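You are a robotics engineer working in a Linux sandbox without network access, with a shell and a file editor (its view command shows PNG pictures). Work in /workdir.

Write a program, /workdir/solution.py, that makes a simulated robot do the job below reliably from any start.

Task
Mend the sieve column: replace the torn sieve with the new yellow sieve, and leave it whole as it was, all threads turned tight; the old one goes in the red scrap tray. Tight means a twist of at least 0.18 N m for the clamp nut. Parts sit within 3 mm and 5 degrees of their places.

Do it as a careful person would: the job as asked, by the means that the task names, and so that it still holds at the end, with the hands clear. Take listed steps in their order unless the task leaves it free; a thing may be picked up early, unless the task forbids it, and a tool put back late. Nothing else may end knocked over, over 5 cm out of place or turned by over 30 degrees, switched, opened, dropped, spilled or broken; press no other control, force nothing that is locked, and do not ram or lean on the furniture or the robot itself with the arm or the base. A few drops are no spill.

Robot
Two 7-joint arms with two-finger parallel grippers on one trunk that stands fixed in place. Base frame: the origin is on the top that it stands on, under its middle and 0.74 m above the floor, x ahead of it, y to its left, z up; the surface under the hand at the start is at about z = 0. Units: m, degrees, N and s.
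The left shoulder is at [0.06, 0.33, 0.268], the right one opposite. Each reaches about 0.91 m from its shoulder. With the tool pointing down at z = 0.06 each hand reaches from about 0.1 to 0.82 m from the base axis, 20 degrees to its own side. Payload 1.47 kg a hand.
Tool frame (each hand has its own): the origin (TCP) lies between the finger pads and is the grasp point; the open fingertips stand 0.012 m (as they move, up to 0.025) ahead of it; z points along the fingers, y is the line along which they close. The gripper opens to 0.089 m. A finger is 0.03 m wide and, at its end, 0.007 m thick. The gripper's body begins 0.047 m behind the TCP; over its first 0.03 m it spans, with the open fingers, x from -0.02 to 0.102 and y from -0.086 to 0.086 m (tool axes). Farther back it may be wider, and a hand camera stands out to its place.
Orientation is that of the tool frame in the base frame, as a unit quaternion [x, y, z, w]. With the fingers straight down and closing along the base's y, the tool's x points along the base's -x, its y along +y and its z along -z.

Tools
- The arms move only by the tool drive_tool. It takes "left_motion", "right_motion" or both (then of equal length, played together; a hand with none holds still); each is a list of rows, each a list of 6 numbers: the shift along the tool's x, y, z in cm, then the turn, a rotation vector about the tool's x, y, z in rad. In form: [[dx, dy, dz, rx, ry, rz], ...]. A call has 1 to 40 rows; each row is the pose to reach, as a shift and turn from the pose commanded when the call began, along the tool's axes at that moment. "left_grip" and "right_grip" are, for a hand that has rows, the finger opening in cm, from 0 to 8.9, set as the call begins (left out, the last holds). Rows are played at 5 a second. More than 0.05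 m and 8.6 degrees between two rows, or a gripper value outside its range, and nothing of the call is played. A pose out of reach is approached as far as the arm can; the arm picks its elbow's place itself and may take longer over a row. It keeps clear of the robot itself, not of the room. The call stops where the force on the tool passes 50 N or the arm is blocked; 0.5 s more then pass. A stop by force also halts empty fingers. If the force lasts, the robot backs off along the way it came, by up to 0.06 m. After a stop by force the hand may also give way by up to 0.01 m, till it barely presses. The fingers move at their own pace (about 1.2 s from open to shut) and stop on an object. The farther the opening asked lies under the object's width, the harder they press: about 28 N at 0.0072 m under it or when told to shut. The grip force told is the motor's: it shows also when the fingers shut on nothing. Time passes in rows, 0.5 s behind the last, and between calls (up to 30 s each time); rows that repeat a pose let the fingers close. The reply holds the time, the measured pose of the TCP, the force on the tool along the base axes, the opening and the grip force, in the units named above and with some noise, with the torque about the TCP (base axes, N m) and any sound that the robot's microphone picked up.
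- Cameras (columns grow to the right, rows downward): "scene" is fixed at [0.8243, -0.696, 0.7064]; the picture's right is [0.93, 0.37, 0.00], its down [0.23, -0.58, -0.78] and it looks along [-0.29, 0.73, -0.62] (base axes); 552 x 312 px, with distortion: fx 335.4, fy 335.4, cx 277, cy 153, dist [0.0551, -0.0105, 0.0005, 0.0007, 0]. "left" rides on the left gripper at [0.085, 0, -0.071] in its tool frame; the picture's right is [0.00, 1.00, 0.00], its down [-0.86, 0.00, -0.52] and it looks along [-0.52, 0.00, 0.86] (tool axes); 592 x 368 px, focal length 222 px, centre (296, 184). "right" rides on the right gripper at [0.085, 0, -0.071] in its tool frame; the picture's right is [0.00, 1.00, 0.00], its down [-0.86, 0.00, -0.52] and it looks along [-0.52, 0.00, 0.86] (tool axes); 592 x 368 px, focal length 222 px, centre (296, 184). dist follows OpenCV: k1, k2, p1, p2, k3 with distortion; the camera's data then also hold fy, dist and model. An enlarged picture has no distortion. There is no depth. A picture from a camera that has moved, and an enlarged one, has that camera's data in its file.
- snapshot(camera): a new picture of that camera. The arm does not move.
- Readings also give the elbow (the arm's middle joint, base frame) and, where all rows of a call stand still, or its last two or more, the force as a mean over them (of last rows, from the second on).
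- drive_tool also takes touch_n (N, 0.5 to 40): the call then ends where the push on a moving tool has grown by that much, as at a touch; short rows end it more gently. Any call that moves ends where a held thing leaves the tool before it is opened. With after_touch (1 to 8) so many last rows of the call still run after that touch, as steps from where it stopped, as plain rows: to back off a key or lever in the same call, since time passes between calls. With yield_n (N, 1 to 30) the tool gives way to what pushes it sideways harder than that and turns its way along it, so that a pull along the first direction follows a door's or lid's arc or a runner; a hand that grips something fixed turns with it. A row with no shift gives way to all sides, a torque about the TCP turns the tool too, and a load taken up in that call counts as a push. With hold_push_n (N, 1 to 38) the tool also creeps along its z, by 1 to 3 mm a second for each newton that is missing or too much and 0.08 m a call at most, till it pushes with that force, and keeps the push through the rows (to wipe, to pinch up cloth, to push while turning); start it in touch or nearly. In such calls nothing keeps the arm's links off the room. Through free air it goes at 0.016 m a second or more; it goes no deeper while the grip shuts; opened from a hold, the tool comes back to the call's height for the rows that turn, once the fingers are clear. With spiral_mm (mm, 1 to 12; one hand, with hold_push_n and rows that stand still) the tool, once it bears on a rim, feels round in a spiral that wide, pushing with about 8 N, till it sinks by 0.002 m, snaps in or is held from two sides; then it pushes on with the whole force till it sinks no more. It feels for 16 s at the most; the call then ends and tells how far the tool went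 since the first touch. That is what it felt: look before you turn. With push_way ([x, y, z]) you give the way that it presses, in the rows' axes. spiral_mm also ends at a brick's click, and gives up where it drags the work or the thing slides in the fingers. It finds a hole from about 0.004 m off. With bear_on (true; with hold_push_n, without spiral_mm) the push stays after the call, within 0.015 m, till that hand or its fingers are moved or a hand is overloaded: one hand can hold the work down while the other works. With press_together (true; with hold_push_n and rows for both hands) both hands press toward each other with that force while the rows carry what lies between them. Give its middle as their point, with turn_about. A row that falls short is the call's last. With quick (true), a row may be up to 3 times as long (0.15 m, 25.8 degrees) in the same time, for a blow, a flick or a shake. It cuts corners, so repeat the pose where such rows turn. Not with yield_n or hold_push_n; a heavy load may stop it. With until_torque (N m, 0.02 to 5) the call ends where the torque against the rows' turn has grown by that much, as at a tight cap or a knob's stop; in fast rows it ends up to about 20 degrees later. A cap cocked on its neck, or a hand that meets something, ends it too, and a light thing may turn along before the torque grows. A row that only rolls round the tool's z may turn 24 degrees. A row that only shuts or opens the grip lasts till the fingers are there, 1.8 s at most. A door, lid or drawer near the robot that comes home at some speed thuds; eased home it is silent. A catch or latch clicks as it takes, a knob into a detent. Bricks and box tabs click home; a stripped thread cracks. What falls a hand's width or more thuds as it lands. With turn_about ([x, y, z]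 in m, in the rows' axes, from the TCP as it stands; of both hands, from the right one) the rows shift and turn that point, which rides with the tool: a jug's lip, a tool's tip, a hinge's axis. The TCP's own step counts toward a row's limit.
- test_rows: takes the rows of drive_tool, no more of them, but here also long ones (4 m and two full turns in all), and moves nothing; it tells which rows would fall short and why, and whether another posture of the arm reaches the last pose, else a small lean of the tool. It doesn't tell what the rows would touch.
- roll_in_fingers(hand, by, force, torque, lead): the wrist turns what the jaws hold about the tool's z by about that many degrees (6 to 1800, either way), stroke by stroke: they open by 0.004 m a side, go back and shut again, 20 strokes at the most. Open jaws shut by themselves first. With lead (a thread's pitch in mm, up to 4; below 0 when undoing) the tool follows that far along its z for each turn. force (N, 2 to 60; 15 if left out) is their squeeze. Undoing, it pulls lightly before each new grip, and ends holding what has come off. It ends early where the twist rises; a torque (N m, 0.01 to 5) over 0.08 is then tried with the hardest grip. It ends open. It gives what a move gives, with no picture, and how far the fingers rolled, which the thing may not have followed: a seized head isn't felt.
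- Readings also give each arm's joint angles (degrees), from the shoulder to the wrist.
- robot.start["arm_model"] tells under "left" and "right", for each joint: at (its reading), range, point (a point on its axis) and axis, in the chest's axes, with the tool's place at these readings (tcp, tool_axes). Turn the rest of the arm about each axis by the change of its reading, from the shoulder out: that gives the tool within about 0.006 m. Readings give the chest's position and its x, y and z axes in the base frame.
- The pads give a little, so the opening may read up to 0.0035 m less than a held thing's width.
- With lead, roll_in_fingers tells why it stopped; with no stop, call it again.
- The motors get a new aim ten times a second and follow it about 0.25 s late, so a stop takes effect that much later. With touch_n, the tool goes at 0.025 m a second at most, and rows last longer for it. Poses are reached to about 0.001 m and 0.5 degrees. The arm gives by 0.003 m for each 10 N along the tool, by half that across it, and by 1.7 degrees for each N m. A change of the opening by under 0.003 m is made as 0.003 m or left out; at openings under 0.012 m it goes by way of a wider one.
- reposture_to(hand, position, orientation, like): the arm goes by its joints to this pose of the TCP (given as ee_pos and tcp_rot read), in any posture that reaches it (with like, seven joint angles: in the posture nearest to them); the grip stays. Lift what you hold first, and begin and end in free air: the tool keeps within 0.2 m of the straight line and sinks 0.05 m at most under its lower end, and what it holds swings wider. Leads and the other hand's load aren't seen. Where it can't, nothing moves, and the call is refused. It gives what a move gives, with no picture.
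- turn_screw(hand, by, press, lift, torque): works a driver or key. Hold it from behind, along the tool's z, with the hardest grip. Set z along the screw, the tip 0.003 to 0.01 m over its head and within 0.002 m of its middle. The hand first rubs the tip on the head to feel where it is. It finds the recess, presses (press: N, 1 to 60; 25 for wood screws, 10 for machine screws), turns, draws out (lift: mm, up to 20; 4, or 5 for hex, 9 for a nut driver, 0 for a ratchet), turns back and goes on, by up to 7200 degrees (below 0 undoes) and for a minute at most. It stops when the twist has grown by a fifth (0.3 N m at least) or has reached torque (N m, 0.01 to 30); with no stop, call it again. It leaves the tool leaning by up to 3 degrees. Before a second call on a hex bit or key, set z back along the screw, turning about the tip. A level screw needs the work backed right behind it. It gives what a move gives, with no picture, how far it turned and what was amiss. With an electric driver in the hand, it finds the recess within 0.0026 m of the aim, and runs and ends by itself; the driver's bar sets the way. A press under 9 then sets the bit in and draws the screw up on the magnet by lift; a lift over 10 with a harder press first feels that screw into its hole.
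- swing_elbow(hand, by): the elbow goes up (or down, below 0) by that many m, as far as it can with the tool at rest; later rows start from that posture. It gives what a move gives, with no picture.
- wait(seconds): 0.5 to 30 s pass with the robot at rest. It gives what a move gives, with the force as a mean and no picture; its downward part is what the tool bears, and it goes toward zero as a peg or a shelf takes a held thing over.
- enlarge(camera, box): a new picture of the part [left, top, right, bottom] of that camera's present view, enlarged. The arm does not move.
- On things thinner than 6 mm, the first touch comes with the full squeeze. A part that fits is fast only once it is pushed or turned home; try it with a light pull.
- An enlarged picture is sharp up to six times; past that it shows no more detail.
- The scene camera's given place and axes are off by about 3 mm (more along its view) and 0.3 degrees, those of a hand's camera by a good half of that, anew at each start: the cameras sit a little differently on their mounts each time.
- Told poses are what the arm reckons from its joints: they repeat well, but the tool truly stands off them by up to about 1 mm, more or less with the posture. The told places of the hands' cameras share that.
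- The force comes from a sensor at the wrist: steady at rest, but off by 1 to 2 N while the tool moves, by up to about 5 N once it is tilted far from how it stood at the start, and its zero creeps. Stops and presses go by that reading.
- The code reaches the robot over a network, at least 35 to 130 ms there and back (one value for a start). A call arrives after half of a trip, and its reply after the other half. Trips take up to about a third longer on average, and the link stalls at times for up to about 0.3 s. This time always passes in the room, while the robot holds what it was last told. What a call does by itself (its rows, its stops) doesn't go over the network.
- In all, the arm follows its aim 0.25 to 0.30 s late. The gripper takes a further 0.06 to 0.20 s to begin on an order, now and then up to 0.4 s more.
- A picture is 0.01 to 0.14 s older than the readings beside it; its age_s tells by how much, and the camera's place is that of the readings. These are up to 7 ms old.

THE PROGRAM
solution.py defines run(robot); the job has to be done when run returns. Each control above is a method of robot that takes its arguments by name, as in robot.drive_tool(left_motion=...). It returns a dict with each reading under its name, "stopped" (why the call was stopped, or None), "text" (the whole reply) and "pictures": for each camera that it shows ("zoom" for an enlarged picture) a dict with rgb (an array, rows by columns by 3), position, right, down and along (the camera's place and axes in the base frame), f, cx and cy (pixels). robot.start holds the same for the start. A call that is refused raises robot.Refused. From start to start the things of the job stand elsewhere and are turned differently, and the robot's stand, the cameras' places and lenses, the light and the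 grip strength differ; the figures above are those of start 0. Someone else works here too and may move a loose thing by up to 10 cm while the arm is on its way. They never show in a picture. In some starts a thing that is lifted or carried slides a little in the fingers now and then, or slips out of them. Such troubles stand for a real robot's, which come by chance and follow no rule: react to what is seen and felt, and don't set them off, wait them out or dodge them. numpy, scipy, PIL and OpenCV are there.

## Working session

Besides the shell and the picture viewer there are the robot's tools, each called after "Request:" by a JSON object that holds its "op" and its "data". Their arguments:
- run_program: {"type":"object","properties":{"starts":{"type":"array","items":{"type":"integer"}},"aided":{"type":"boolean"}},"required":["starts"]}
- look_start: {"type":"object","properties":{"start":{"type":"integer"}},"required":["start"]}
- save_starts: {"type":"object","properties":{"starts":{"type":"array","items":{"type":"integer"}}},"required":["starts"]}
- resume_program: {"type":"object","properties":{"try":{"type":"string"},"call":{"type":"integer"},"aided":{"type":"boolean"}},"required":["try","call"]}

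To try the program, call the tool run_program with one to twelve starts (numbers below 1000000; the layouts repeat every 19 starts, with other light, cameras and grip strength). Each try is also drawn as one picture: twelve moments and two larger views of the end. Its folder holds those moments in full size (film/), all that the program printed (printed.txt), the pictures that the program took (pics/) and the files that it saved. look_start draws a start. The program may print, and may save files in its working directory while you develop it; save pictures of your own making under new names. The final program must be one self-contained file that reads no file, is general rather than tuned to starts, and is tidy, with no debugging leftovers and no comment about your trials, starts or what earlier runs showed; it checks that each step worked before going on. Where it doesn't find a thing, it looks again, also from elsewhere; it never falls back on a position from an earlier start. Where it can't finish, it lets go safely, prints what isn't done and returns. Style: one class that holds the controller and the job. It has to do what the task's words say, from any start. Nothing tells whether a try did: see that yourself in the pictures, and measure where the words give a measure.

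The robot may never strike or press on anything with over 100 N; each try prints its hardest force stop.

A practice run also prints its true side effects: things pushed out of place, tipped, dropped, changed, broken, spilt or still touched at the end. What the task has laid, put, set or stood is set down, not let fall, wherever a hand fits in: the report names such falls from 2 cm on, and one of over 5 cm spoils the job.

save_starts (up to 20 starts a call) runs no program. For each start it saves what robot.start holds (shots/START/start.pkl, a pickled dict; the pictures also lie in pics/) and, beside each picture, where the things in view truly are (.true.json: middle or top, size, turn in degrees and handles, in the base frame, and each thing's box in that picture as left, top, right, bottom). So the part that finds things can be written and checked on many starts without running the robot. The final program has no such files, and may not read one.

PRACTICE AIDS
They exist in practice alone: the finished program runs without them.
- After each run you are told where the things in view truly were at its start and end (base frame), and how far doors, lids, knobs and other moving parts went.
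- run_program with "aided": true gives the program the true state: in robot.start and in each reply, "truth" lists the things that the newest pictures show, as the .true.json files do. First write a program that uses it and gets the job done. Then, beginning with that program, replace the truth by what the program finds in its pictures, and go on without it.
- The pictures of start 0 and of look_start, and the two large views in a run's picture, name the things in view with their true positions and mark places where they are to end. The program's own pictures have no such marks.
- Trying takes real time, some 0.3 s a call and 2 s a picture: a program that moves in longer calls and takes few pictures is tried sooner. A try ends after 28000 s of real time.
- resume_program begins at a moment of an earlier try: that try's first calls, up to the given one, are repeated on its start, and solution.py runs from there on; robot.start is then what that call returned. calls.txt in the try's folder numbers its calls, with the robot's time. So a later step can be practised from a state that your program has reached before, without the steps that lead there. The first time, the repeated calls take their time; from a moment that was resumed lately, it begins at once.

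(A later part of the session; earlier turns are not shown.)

Request:
{"op": "run_program", "data": {"starts": [19,20,21,22,23,28,43,44,45,46,47,48], "aided": true}}

```text
start 19: the program ran to its end; ended at 1171 s after 629 calls; force stops 0; side effects: none; picture: runs/022_start19/film.png
truly, at the start (base frame, m): sieve clamp middle [0.599, -0.101, 0.091], turned 65.0 degrees; white fines pan middle [0.599, -0.101, 0.029], turned 65.0 degrees; blue sieve middle [0.599, -0.101, 0.053], turned 65.0 degrees; green sieve middle [0.599, -0.101, 0.077], turned 65.0 degrees; yellow sieve middle [0.55, 0.29, 0.021], turned 85.0 degrees; red sieve middle [0.599, -0.101, 0.125], turned 65.0 degrees; sieve cover middle [0.599, -0.101, 0.146], turned 65.0 degrees; clamp bar middle [0.599, -0.101, 0.164], turned 65.0 degrees; clamp nut middle [0.571, -0.161, 0.179], turned 65.0 degrees; clamp nut middle [0.626, -0.041, 0.179], turned 65.0 degrees; torn sieve middle [0.599, -0.101, 0.101], turned 65.0 degrees; red scrap tray top [0.547, -0.3, 0.004], turned 95.0 degrees; leaflet middle [0.23, -0.013, 0.133], turned 95.0 degrees; drying pan middle [0.31, -0.315, 0.012], turned -79.0 degrees
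truly, at the end (base frame, m): sieve clamp middle [0.599, -0.101, 0.091], turned 67.0 degrees; white fines pan middle [0.599, -0.102, 0.029], turned 67.0 degrees; blue sieve middle [0.599, -0.102, 0.053], turned 67.0 degrees; green sieve middle [0.599, -0.102, 0.077], turned 67.0 degrees; yellow sieve middle [0.599, -0.102, 0.101], turned 67.0 degrees; red sieve middle [0.599, -0.101, 0.125], turned 66.0 degrees; sieve cover middle [0.599, -0.102, 0.146], turned 73.0 degrees; clamp bar middle [0.599, -0.102, 0.164], turned 67.0 degrees; clamp nut middle [0.573, -0.162, 0.179], turned -180.0 degrees; clamp nut middle [0.624, -0.041, 0.179], turned -175.0 degrees; torn sieve middle [0.546, -0.3, 0.019], turned 50.0 degrees; red scrap tray top [0.547, -0.3, 0.004], turned 95.0 degrees; drying pan middle [0.31, -0.315, 0.012], turned -79.0 degrees; support block middle [0.169, -0.475, 0.015], turned 178.0 degrees; sieve board middle [0.515, 0.329, 0.007], turned 85.0 degrees; red scrap tray middle [0.547, -0.3, 0.015], turned 95.0 degrees

start 20: the program ran to its end; ended at 913 s after 433 calls; force stops 0; side effects: sieves torn was dropped, not set down; picture: runs/022_start20/film.png
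truly, at the start (base frame, m): sieve clamp middle [0.535, 0.098, 0.091], turned 138.0 degrees; white fines pan middle [0.535, 0.098, 0.029], turned 138.0 degrees; blue sieve middle [0.535, 0.098, 0.053], turned 138.0 degrees; green sieve middle [0.535, 0.098, 0.077], turned 138.0 degrees; yellow sieve middle [0.508, 0.324, 0.021], turned 90.0 degrees; red sieve middle [0.535, 0.098, 0.125], turned 138.0 degrees; sieve cover middle [0.535, 0.098, 0.146], turned 138.0 degrees; clamp bar middle [0.535, 0.098, 0.164], turned 138.0 degrees; clamp nut middle [0.584, 0.053, 0.179], turned 138.0 degrees; clamp nut middle [0.486, 0.142, 0.179], turned 138.0 degrees; torn sieve middle [0.535, 0.098, 0.101], turned 138.0 degrees; red scrap tray top [0.493, -0.278, 0.004], turned 85.0 degrees; leaflet middle [0.21, 0.023, 0.133], turned 97.0 degrees; drying pan middle [0.26, -0.265, 0.012], turned -79.0 degrees; red scrap tray middle [0.493, -0.278, 0.015], turned 85.0 degrees; sieve board middle [0.47, 0.36, 0.007], turned 90.0 degrees
truly, at the end (base frame, m): sieve clamp middle [0.535, 0.098, 0.091], turned 138.0 degrees; white fines pan middle [0.535, 0.098, 0.029], turned 138.0 degrees; blue sieve middle [0.535, 0.098, 0.053], turned 138.0 degrees; green sieve middle [0.535, 0.098, 0.077], turned 138.0 degrees; yellow sieve middle [0.508, 0.324, 0.021], turned 90.0 degrees; red sieve middle [0.437, -0.086, 0.015], turned 135.0 degrees; sieve cover middle [0.556, -0.087, 0.012], turned 120.0 degrees; clamp bar middle [0.537, 0.025, 0.018], turned 161.0 degrees; clamp nut middle [0.497, -0.03, 0.011], turned -80.0 degrees; clamp nut middle [0.424, 0.032, 0.011], turned -97.0 degrees; torn sieve middle [0.477, 0.015, 0.023], turned 131.0 degrees; red scrap tray top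 [0.493, -0.278, 0.004], turned 85.0 degrees; sieve board middle [0.47, 0.36, 0.007], turned 90.0 degrees; drying pan middle [0.26, -0.265, 0.012], turned -79.0 degrees; support block middle [0.119, -0.425, 0.015], turned 178.0 degrees; red scrap tray middle [0.493, -0.278, 0.015], turned 85.0 degrees
Stopped: the hand has no room to take the torn sieve. Not done: scrap the torn sieve, put on the yellow sieve, put on the red sieve, put on the sieve cover, put on the clamp bar, screw on the clamp nut, screw on the clamp nut, check on the torn sieve

start 21: the program ran to its end; ended at 1201 s after 654 calls; force stops 0; side effects: none; picture: runs/022_start21/film.png
truly, at the start (base frame, m): sieve clamp middle [0.511, -0.116, 0.091], turned 35.0 degrees; white fines pan middle [0.511, -0.116, 0.029], turned 35.0 degrees; blue sieve middle [0.511, -0.116, 0.053], turned 35.0 degrees; green sieve middle [0.511, -0.116, 0.077], turned 35.0 degrees; yellow sieve middle [0.476, 0.295, 0.021], turned 91.0 degrees; red sieve middle [0.511, -0.116, 0.125], turned 35.0 degrees; sieve cover middle [0.511, -0.116, 0.146], turned 35.0 degrees; clamp bar middle [0.511, -0.116, 0.164], turned 35.0 degrees; clamp nut middle [0.458, -0.154, 0.179], turned 35.0 degrees; clamp nut middle [0.565, -0.078, 0.179], turned 35.0 degrees; torn sieve middle [0.511, -0.116, 0.101], turned 35.0 degrees; red scrap tray top [0.486, -0.31, 0.004], turned 74.0 degrees; leaflet middle [0.187, -0.02, 0.133], turned 94.0 degrees; drying pan middle [0.26, -0.315, 0.012], turned -79.0 degrees; red scrap tray middle [0.486, -0.31, 0.015], turned 74.0 degrees; sieve board middle [0.437, 0.33, 0.007], turned 91.0 degrees
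truly, at the end (base frame, m): sieve clamp middle [0.513, -0.117, 0.091], turned 34.0 degrees; white fines pan middle [0.513, -0.117, 0.029], turned 34.0 degrees; blue sieve middle [0.513, -0.117, 0.053], turned 34.0 degrees; green sieve middle [0.513, -0.117, 0.077], turned 34.0 degrees; yellow sieve middle [0.512, -0.116, 0.101], turned 34.0 degrees; red sieve middle [0.512, -0.116, 0.125], turned 34.0 degrees; sieve cover middle [0.512, -0.116, 0.146], turned 35.0 degrees; clamp bar middle [0.513, -0.117, 0.164], turned 34.0 degrees; clamp nut middle [0.458, -0.153, 0.179], turned 121.0 degrees; clamp nut middle [0.568, -0.08, 0.179], turned 144.0 degrees; torn sieve middle [0.461, -0.323, 0.019], turned 14.0 degrees; red scrap tray top [0.486, -0.31, 0.004], turned 74.0 degrees; drying pan middle [0.26, -0.315, 0.012], turned -79.0 degrees; sieve board middle [0.437, 0.33, 0.007], turned 91.0 degrees; red scrap tray middle [0.486, -0.31, 0.015], turned 74.0 degrees; support block middle [0.119, -0.475, 0.015], turned 178.0 degrees

start 22: the program ran to its end; ended at 1836 s after 989 calls; force stops 0; side effects: none; picture: runs/022_start22/film.png
truly, at the start (base frame, m): sieve clamp middle [0.488, 0.15, 0.091], turned 148.0 degrees; white fines pan middle [0.488, 0.15, 0.029], turned 148.0 degrees; blue sieve middle [0.488, 0.15, 0.053], turned 148.0 degrees; green sieve middle [0.488, 0.15, 0.077], turned 148.0 degrees; yellow sieve middle [0.485, 0.357, 0.021], turned 88.0 degrees; red sieve middle [0.488, 0.15, 0.125], turned 148.0 degrees; sieve cover middle [0.488, 0.15, 0.146], turned 148.0 degrees; clamp bar middle [0.488, 0.15, 0.164], turned 148.0 degrees; clamp nut middle [0.544, 0.114, 0.179], turned 148.0 degrees; clamp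 nut middle [0.433, 0.185, 0.179], turned 148.0 degrees; torn sieve middle [0.488, 0.15, 0.101], turned 148.0 degrees; red scrap tray top [0.501, -0.218, 0.004], turned 110.0 degrees; red scrap tray middle [0.501, -0.218, 0.015], turned 110.0 degrees; drying pan middle [0.26, -0.265, 0.012], turned -79.0 degrees; leaflet middle [0.174, 0.059, 0.133], turned 90.0 degrees
truly, at the end (base frame, m): sieve clamp middle [0.488, 0.153, 0.091], turned 150.0 degrees; white fines pan middle [0.488, 0.153, 0.029], turned 150.0 degrees; blue sieve middle [0.488, 0.154, 0.053], turned 150.0 degrees; green sieve middle [0.488, 0.154, 0.077], turned 150.0 degrees; yellow sieve middle [0.488, 0.155, 0.101], turned 150.0 degrees; red sieve middle [0.488, 0.155, 0.125], turned 150.0 degrees; sieve cover middle [0.54, -0.019, 0.012], turned -147.0 degrees; clamp bar middle [0.401, -0.028, 0.005], turned 150.0 degrees; clamp nut middle [0.457, 0.036, 0.011], turned -46.0 degrees; clamp nut middle [0.4, 0.056, 0.011], turned -84.0 degrees; torn sieve middle [0.498, -0.22, 0.019], turned 111.0 degrees; red scrap tray top [0.501, -0.219, 0.004], turned 110.0 degrees; sieve board middle [0.448, 0.394, 0.007], turned 88.0 degrees; drying pan middle [0.235, -0.269, 0.012], turned -79.0 degrees; support block middle [0.12, -0.425, 0.015], turned 178.0 degrees; red scrap tray middle [0.501, -0.219, 0.015], turned 110.0 degrees
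Stopped: stopped in row 7 (left hand): the arm was blocked (upper arm on something outside); the commanded pose is now the measured one. Not done: put on the sieve cover, put on the clamp bar, screw on the clamp nut, screw on the clamp nut, check on the torn sieve

start 23: the program ran to its end; ended at 687 s after 381 calls; force stops 0; side effects: sieves torn was dropped, not set down; picture: runs/022_start23/film.png
truly, at the start (base frame, m): sieve clamp middle [0.517, -0.131, 0.091], turned 107.0 degrees; white fines pan middle [0.517, -0.131, 0.029], turned 107.0 degrees; blue sieve middle [0.517, -0.131, 0.053], turned 107.0 degrees; green sieve middle [0.517, -0.131, 0.077], turned 107.0 degrees; yellow sieve middle [0.559, 0.186, 0.021], turned 81.0 degrees; red sieve middle [0.517, -0.131, 0.125], turned 107.0 degrees; sieve cover middle [0.517, -0.131, 0.146], turned 107.0 degrees; clamp bar middle [0.517, -0.131, 0.164], turned 107.0 degrees; clamp nut middle [0.536, -0.194, 0.179], turned 107.0 degrees; clamp nut middle [0.497, -0.068, 0.179], turned 107.0 degrees; torn sieve middle [0.517, -0.131, 0.101], turned 107.0 degrees; red scrap tray top [0.529, -0.386, 0.004], turned 97.0 degrees; leaflet middle [0.246, -0.129, 0.133], turned 84.0 degrees
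truly, at the end (base frame, m): sieve clamp middle [0.517, -0.131, 0.091], turned 107.0 degrees; white fines pan middle [0.516, -0.131, 0.029], turned 108.0 degrees; blue sieve middle [0.516, -0.131, 0.053], turned 108.0 degrees; green sieve middle [0.516, -0.131, 0.077], turned 108.0 degrees; yellow sieve middle [0.559, 0.186, 0.021], turned 81.0 degrees; red sieve middle [0.652, -0.162, 0.015], turned 105.0 degrees; sieve cover middle [0.593, 0.03, 0.012], turned 120.0 degrees; clamp bar middle [0.569, -0.054, 0.016], turned 167.0 degrees; clamp nut middle [0.627, -0.095, 0.011], turned -113.0 degrees; clamp nut middle [0.484, 0.03, 0.011], turned -168.0 degrees; torn sieve middle [0.534, -0.269, 0.015], turned -88.0 degrees; red scrap tray top [0.529, -0.386, 0.004], turned 97.0 degrees; drying pan middle [0.31, -0.415, 0.012], turned -79.0 degrees; red scrap tray middle [0.529, -0.386, 0.015], turned 97.0 degrees; support block middle [0.169, -0.575, 0.015], turned 178.0 degrees; leaflet middle [0.246, -0.129, 0.133], turned 84.0 degrees
Stopped: the hand has no room to take the torn sieve. Not done: scrap the torn sieve, put on the yellow sieve, put on the red sieve, put on the sieve cover, put on the clamp bar, screw on the clamp nut, screw on the clamp nut, check on the torn sieve

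start 28: the program ran to its end; ended at 832 s after 537 calls; force stops 2, the hardest at 94 N; side effects: none; picture: runs/022_start28/film.png
truly, at the start (base frame, m): sieve clamp middle [0.476, -0.01, 0.091], turned 131.0 degrees; white fines pan middle [0.476, -0.01, 0.029], turned 131.0 degrees; blue sieve middle [0.476, -0.01, 0.053], turned 131.0 degrees; green sieve middle [0.476, -0.01, 0.077], turned 131.0 degrees; yellow sieve middle [0.555, 0.231, 0.021], turned 89.0 degrees; red sieve middle [0.476, -0.01, 0.125], turned 131.0 degrees; sieve cover middle [0.476, -0.01, 0.146], turned 131.0 degrees; clamp bar middle [0.476, -0.01, 0.164], turned 131.0 degrees; clamp nut middle [0.52, -0.06, 0.179], turned 131.0 degrees; clamp nut middle [0.433, 0.04, 0.179], turned 131.0 degrees; torn sieve middle [0.476, -0.01, 0.101], turned 131.0 degrees; red scrap tray top [0.519, -0.372, 0.004], turned 74.0 degrees; leaflet middle [0.228, -0.059, 0.133], turned 89.0 degrees; sieve board middle [0.517, 0.268, 0.007], turned 89.0 degrees
truly, at the end (base frame, m): 
Stopped: the fingers met something at the clamp bar. Not done: put on the clamp bar, screw on the clamp nut, screw on the clamp nut, check on the torn sieve

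start 43: the program ran to its end; ended at 925 s after 547 calls; force stops 0; side effects: none; picture: runs/022_start43/film.png
truly, at the start (base frame, m): sieve clamp middle [0.56, 0.015, 0.091], turned 132.0 degrees; white fines pan middle [0.56, 0.015, 0.029], turned 132.0 degrees; blue sieve middle [0.56, 0.015, 0.053], turned 132.0 degrees; green sieve middle [0.56, 0.015, 0.077], turned 132.0 degrees; yellow sieve middle [0.549, 0.315, 0.021], turned 93.0 degrees; red sieve middle [0.56, 0.015, 0.125], turned 132.0 degrees; sieve cover middle [0.56, 0.015, 0.146], turned 132.0 degrees; clamp bar middle [0.56, 0.015, 0.164], turned 132.0 degrees; clamp nut middle [0.604, -0.034, 0.179], turned 132.0 degrees; clamp nut middle [0.516, 0.064, 0.179], turned 132.0 degrees; torn sieve middle [0.56, 0.015, 0.101], turned 132.0 degrees; red scrap tray top [0.529, -0.271, 0.004], turned 104.0 degrees; leaflet middle [0.218, -0.017, 0.133], turned 84.0 degrees
truly, at the end (base frame, m): sieve clamp middle [0.561, 0.015, 0.091], turned 132.0 degrees; white fines pan middle [0.561, 0.015, 0.029], turned 132.0 degrees; blue sieve middle [0.561, 0.015, 0.053], turned 132.0 degrees; green sieve middle [0.561, 0.015, 0.077], turned 132.0 degrees; yellow sieve middle [0.561, 0.014, 0.101], turned 132.0 degrees; red sieve middle [0.561, 0.014, 0.125], turned 133.0 degrees; sieve cover middle [0.561, 0.015, 0.146], turned 132.0 degrees; clamp bar middle [0.561, 0.014, 0.164], turned 132.0 degrees; clamp nut middle [0.605, -0.035, 0.179], turned -107.0 degrees; clamp nut middle [0.516, 0.064, 0.179], turned -115.0 degrees; torn sieve middle [0.529, -0.27, 0.019], turned 104.0 degrees; red scrap tray top [0.529, -0.271, 0.004], turned 104.0 degrees; drying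 pan middle [0.31, -0.315, 0.012], turned -79.0 degrees; support block middle [0.169, -0.475, 0.015], turned 178.0 degrees; sieve board middle [0.509, 0.349, 0.007], turned 93.0 degrees; red scrap tray middle [0.529, -0.271, 0.015], turned 104.0 degrees

start 44: the program ran to its end; ended at 677 s after 383 calls; force stops 0; side effects: sieves red is still touched; sieves cover is still touched; picture: runs/022_start44/film.png
truly, at the start (base frame, m): sieve clamp middle [0.556, -0.067, 0.091], turned 140.0 degrees; white fines pan middle [0.556, -0.067, 0.029], turned 140.0 degrees; blue sieve middle [0.556, -0.067, 0.053], turned 140.0 degrees; green sieve middle [0.556, -0.067, 0.077], turned 140.0 degrees; yellow sieve middle [0.531, 0.298, 0.021], turned 91.0 degrees; red sieve middle [0.556, -0.067, 0.125], turned 140.0 degrees; sieve cover middle [0.556, -0.067, 0.146], turned 140.0 degrees; clamp bar middle [0.556, -0.067, 0.164], turned 140.0 degrees; clamp nut middle [0.606, -0.109, 0.179], turned 140.0 degrees; clamp nut middle [0.505, -0.025, 0.179], turned 140.0 degrees; torn sieve middle [0.556, -0.067, 0.101], turned 140.0 degrees; red scrap tray top [0.525, -0.283, 0.004], turned 58.0 degrees; leaflet middle [0.252, -0.016, 0.133], turned 84.0 degrees; drying pan middle [0.31, -0.315, 0.012], turned -79.0 degrees; red scrap tray middle [0.525, -0.283, 0.015], turned 58.0 degrees
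truly, at the end (base frame, m): sieve clamp middle [0.556, -0.067, 0.091], turned 140.0 degrees; white fines pan middle [0.555, -0.067, 0.029], turned 141.0 degrees; blue sieve middle [0.555, -0.067, 0.053], turned 141.0 degrees; green sieve middle [0.556, -0.068, 0.077], turned 141.0 degrees; yellow sieve middle [0.556, -0.068, 0.101], turned 142.0 degrees; red sieve middle [0.341, 0.427, 0.313], turned -144.0 degrees; sieve cover middle [0.333, 0.421, 0.324], turned -70.0 degrees; clamp bar middle [0.579, 0.129, 0.005], turned 165.0 degrees; clamp nut middle [0.603, 0.057, 0.011], turned -70.0 degrees; clamp nut middle [0.483, 0.081, 0.011], turned -76.0 degrees; torn sieve middle [0.525, -0.281, 0.019], turned 119.0 degrees; red scrap tray top [0.525, -0.283, 0.004], turned 58.0 degrees; drying pan middle [0.31, -0.315, 0.012], turned -79.0 degrees; support block middle [0.169, -0.475, 0.015], turned 178.0 degrees; sieve board middle [0.492, 0.333, 0.007], turned 91.0 degrees; red scrap tray middle [0.525, -0.283, 0.015], turned 58.0 degrees
Stopped: something is in the way of the sieve cover. Not done: put on the sieve cover, put on the clamp bar, screw on the clamp nut, screw on the clamp nut, check on the torn sieve

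start 45: the program ran to its end; ended at 952 s after 547 calls; force stops 0; side effects: none; picture: runs/022_start45/film.png
truly, at the start (base frame, m): sieve clamp middle [0.57, 0.05, 0.091], turned 97.0 degrees; white fines pan middle [0.57, 0.05, 0.029], turned 97.0 degrees; blue sieve middle [0.57, 0.05, 0.053], turned 97.0 degrees; green sieve middle [0.57, 0.05, 0.077], turned 97.0 degrees; yellow sieve middle [0.554, 0.31, 0.021], turned 92.0 degrees; red sieve middle [0.57, 0.05, 0.125], turned 97.0 degrees; sieve cover middle [0.57, 0.05, 0.146], turned 97.0 degrees; clamp bar middle [0.57, 0.05, 0.164], turned 97.0 degrees; clamp nut middle [0.578, -0.016, 0.179], turned 97.0 degrees; clamp nut middle [0.562, 0.115, 0.179], turned 97.0 degrees; torn sieve middle [0.57, 0.05, 0.101], turned 97.0 degrees; red scrap tray top [0.527, -0.322, 0.004], turned 104.0 degrees; leaflet middle [0.239, -0.017, 0.133], turned 88.0 degrees; sieve board middle [0.514, 0.345, 0.007], turned 92.0 degrees; drying pan middle [0.31, -0.315, 0.012], turned -79.0 degrees
truly, at the end (base frame, m): sieve clamp middle [0.573, 0.049, 0.091], turned 99.0 degrees; white fines pan middle [0.574, 0.049, 0.029], turned 99.0 degrees; blue sieve middle [0.574, 0.049, 0.053], turned 99.0 degrees; green sieve middle [0.574, 0.049, 0.077], turned 99.0 degrees; yellow sieve middle [0.574, 0.049, 0.101], turned 99.0 degrees; red sieve middle [0.574, 0.049, 0.125], turned 103.0 degrees; sieve cover middle [0.573, 0.049, 0.146], turned 99.0 degrees; clamp bar middle [0.574, 0.049, 0.164], turned 99.0 degrees; clamp nut middle [0.584, -0.016, 0.179], turned -175.0 degrees; clamp nut middle [0.563, 0.114, 0.179], turned -142.0 degrees; torn sieve middle [0.529, -0.321, 0.019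], turned 59.0 degrees; red scrap tray top [0.527, -0.322, 0.004], turned 104.0 degrees; drying pan middle [0.31, -0.315, 0.012], turned -79.0 degrees; support block middle [0.169, -0.475, 0.015], turned 178.0 degrees; sieve board middle [0.514, 0.345, 0.007], turned 92.0 degrees; red scrap tray middle [0.527, -0.322, 0.015], turned 104.0 degrees

start 46: the program ran to its end; ended at 901 s after 536 calls; force stops 0; side effects: none; picture: runs/022_start46/film.png
truly, at the start (base frame, m): sieve clamp middle [0.489, -0.108, 0.091], turned 99.0 degrees; white fines pan middle [0.489, -0.108, 0.029], turned 99.0 degrees; blue sieve middle [0.489, -0.108, 0.053], turned 99.0 degrees; green sieve middle [0.489, -0.108, 0.077], turned 99.0 degrees; yellow sieve middle [0.557, 0.296, 0.021], turned 90.0 degrees; red sieve middle [0.489, -0.108, 0.125], turned 99.0 degrees; sieve cover middle [0.489, -0.108, 0.146], turned 99.0 degrees; clamp bar middle [0.489, -0.108, 0.164], turned 99.0 degrees; clamp nut middle [0.499, -0.174, 0.179], turned 99.0 degrees; clamp nut middle [0.479, -0.043, 0.179], turned 99.0 degrees; torn sieve middle [0.489, -0.108, 0.101], turned 99.0 degrees; red scrap tray top [0.511, -0.31, 0.004], turned 93.0 degrees; leaflet middle [0.246, -0.001, 0.133], turned 94.0 degrees; drying pan middle [0.31, -0.315, 0.012], turned -79.0 degrees; red scrap tray middle [0.511, -0.31, 0.015], turned 93.0 degrees
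truly, at the end (base frame, m): sieve clamp middle [0.488, -0.109, 0.091], turned 98.0 degrees; white fines pan middle [0.488, -0.109, 0.029], turned 98.0 degrees; blue sieve middle [0.488, -0.109, 0.053], turned 98.0 degrees; green sieve middle [0.488, -0.109, 0.077], turned 98.0 degrees; yellow sieve middle [0.488, -0.108, 0.101], turned 97.0 degrees; red sieve middle [0.488, -0.108, 0.125], turned 98.0 degrees; sieve cover middle [0.488, -0.108, 0.146], turned 99.0 degrees; clamp bar middle [0.488, -0.108, 0.164], turned 98.0 degrees; clamp nut middle [0.498, -0.174, 0.179], turned -144.0 degrees; clamp nut middle [0.479, -0.043, 0.179], turned -140.0 degrees; torn sieve middle [0.513, -0.31, 0.019], turned 78.0 degrees; red scrap tray top [0.511, -0.31, 0.004], turned 93.0 degrees; drying pan middle [0.31, -0.315, 0.012], turned -79.0 degrees; support block middle [0.169, -0.475, 0.015], turned 178.0 degrees; red scrap tray middle [0.511, -0.31, 0.015], turned 93.0 degrees; sieve board middle [0.518, 0.332, 0.007], turned 90.0 degrees

start 47: the program ran to its end; ended at 914 s after 562 calls; force stops 0; side effects: none; picture: runs/022_start47/film.png
truly, at the start (base frame, m): sieve clamp middle [0.476, -0.01, 0.091], turned 131.0 degrees; white fines pan middle [0.476, -0.01, 0.029], turned 131.0 degrees; blue sieve middle [0.476, -0.01, 0.053], turned 131.0 degrees; green sieve middle [0.476, -0.01, 0.077], turned 131.0 degrees; yellow sieve middle [0.555, 0.231, 0.021], turned 89.0 degrees; red sieve middle [0.476, -0.01, 0.125], turned 131.0 degrees; sieve cover middle [0.476, -0.01, 0.146], turned 131.0 degrees; clamp bar middle [0.476, -0.01, 0.164], turned 131.0 degrees; clamp nut middle [0.52, -0.06, 0.179], turned 131.0 degrees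; clamp nut middle [0.433, 0.04, 0.179], turned 131.0 degrees; torn sieve middle [0.476, -0.01, 0.101], turned 131.0 degrees; red scrap tray top [0.519, -0.372, 0.004], turned 74.0 degrees; leaflet middle [0.228, -0.059, 0.133], turned 89.0 degrees; drying pan middle [0.31, -0.365, 0.012], turned -79.0 degrees; red scrap tray middle [0.519, -0.372, 0.015], turned 74.0 degrees
truly, at the end (base frame, m): sieve clamp middle [0.476, -0.01, 0.091], turned 131.0 degrees; white fines pan middle [0.476, -0.011, 0.029], turned 131.0 degrees; blue sieve middle [0.476, -0.011, 0.053], turned 131.0 degrees; green sieve middle [0.477, -0.011, 0.077], turned 131.0 degrees; yellow sieve middle [0.477, -0.012, 0.101], turned 132.0 degrees; red sieve middle [0.477, -0.011, 0.125], turned 131.0 degrees; sieve cover middle [0.477, -0.012, 0.146], turned 131.0 degrees; clamp bar middle [0.477, -0.011, 0.164], turned 131.0 degrees; clamp nut middle [0.52, -0.06, 0.179], turned -129.0 degrees; clamp nut middle [0.433, 0.039, 0.179], turned -110.0 degrees; torn sieve middle [0.52, -0.374, 0.019], turned 90.0 degrees; red scrap tray top [0.519, -0.372, 0.004], turned 74.0 degrees; drying pan middle [0.31, -0.365, 0.012], turned -79.0 degrees; support block middle [0.169, -0.525, 0.015], turned 178.0 degrees; red scrap tray middle [0.519, -0.372, 0.015], turned 74.0 degrees; sieve board middle [0.517, 0.268, 0.007], turned 89.0 degrees

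start 48: the program ran to its end; ended at 897 s after 547 calls; force stops 0; side effects: none; picture: runs/022_start48/film.png
truly, at the start (base frame, m): sieve clamp middle [0.444, -0.053, 0.091], turned 74.0 degrees; white fines pan middle [0.444, -0.053, 0.029], turned 74.0 degrees; blue sieve middle [0.444, -0.053, 0.053], turned 74.0 degrees; green sieve middle [0.444, -0.053, 0.077], turned 74.0 degrees; yellow sieve middle [0.544, 0.31, 0.021], turned 96.0 degrees; red sieve middle [0.444, -0.053, 0.125], turned 74.0 degrees; sieve cover middle [0.444, -0.053, 0.146], turned 74.0 degrees; clamp bar middle [0.444, -0.053, 0.164], turned 74.0 degrees; clamp nut middle [0.426, -0.116, 0.179], turned 74.0 degrees; clamp nut middle [0.463, 0.011, 0.179], turned 74.0 degrees; torn sieve middle [0.444, -0.053, 0.101], turned 74.0 degrees; red scrap tray top [0.526, -0.284, 0.004], turned 115.0 degrees; leaflet middle [0.22, -0.028, 0.133], turned 85.0 degrees; drying pan middle [0.31, -0.315, 0.012], turned -79.0 degrees; red scrap tray middle [0.526, -0.284, 0.015], turned 115.0 degrees; sieve board middle [0.502, 0.342, 0.007], turned 96.0 degrees
truly, at the end (base frame, m): sieve clamp middle [0.444, -0.053, 0.091], turned 74.0 degrees; white fines pan middle [0.445, -0.053, 0.029], turned 74.0 degrees; blue sieve middle [0.445, -0.053, 0.053], turned 74.0 degrees; green sieve middle [0.445, -0.053, 0.077], turned 74.0 degrees; yellow sieve middle [0.445, -0.053, 0.101], turned 75.0 degrees; red sieve middle [0.445, -0.053, 0.125], turned 75.0 degrees; sieve cover middle [0.445, -0.053, 0.146], turned 74.0 degrees; clamp bar middle [0.445, -0.052, 0.164], turned 74.0 degrees; clamp nut middle [0.426, -0.116, 0.179], turned -150.0 degrees;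 clamp nut middle [0.463, 0.011, 0.179], turned -175.0 degrees; torn sieve middle [0.529, -0.28, 0.019], turned 41.0 degrees; red scrap tray top [0.526, -0.284, 0.004], turned 115.0 degrees; drying pan middle [0.31, -0.315, 0.012], turned -79.0 degrees; support block middle [0.169, -0.475, 0.015], turned 178.0 degrees; sieve board middle [0.502, 0.342, 0.007], turned 96.0 degrees; red scrap tray middle [0.526, -0.284, 0.015], turned 115.0 degrees
```

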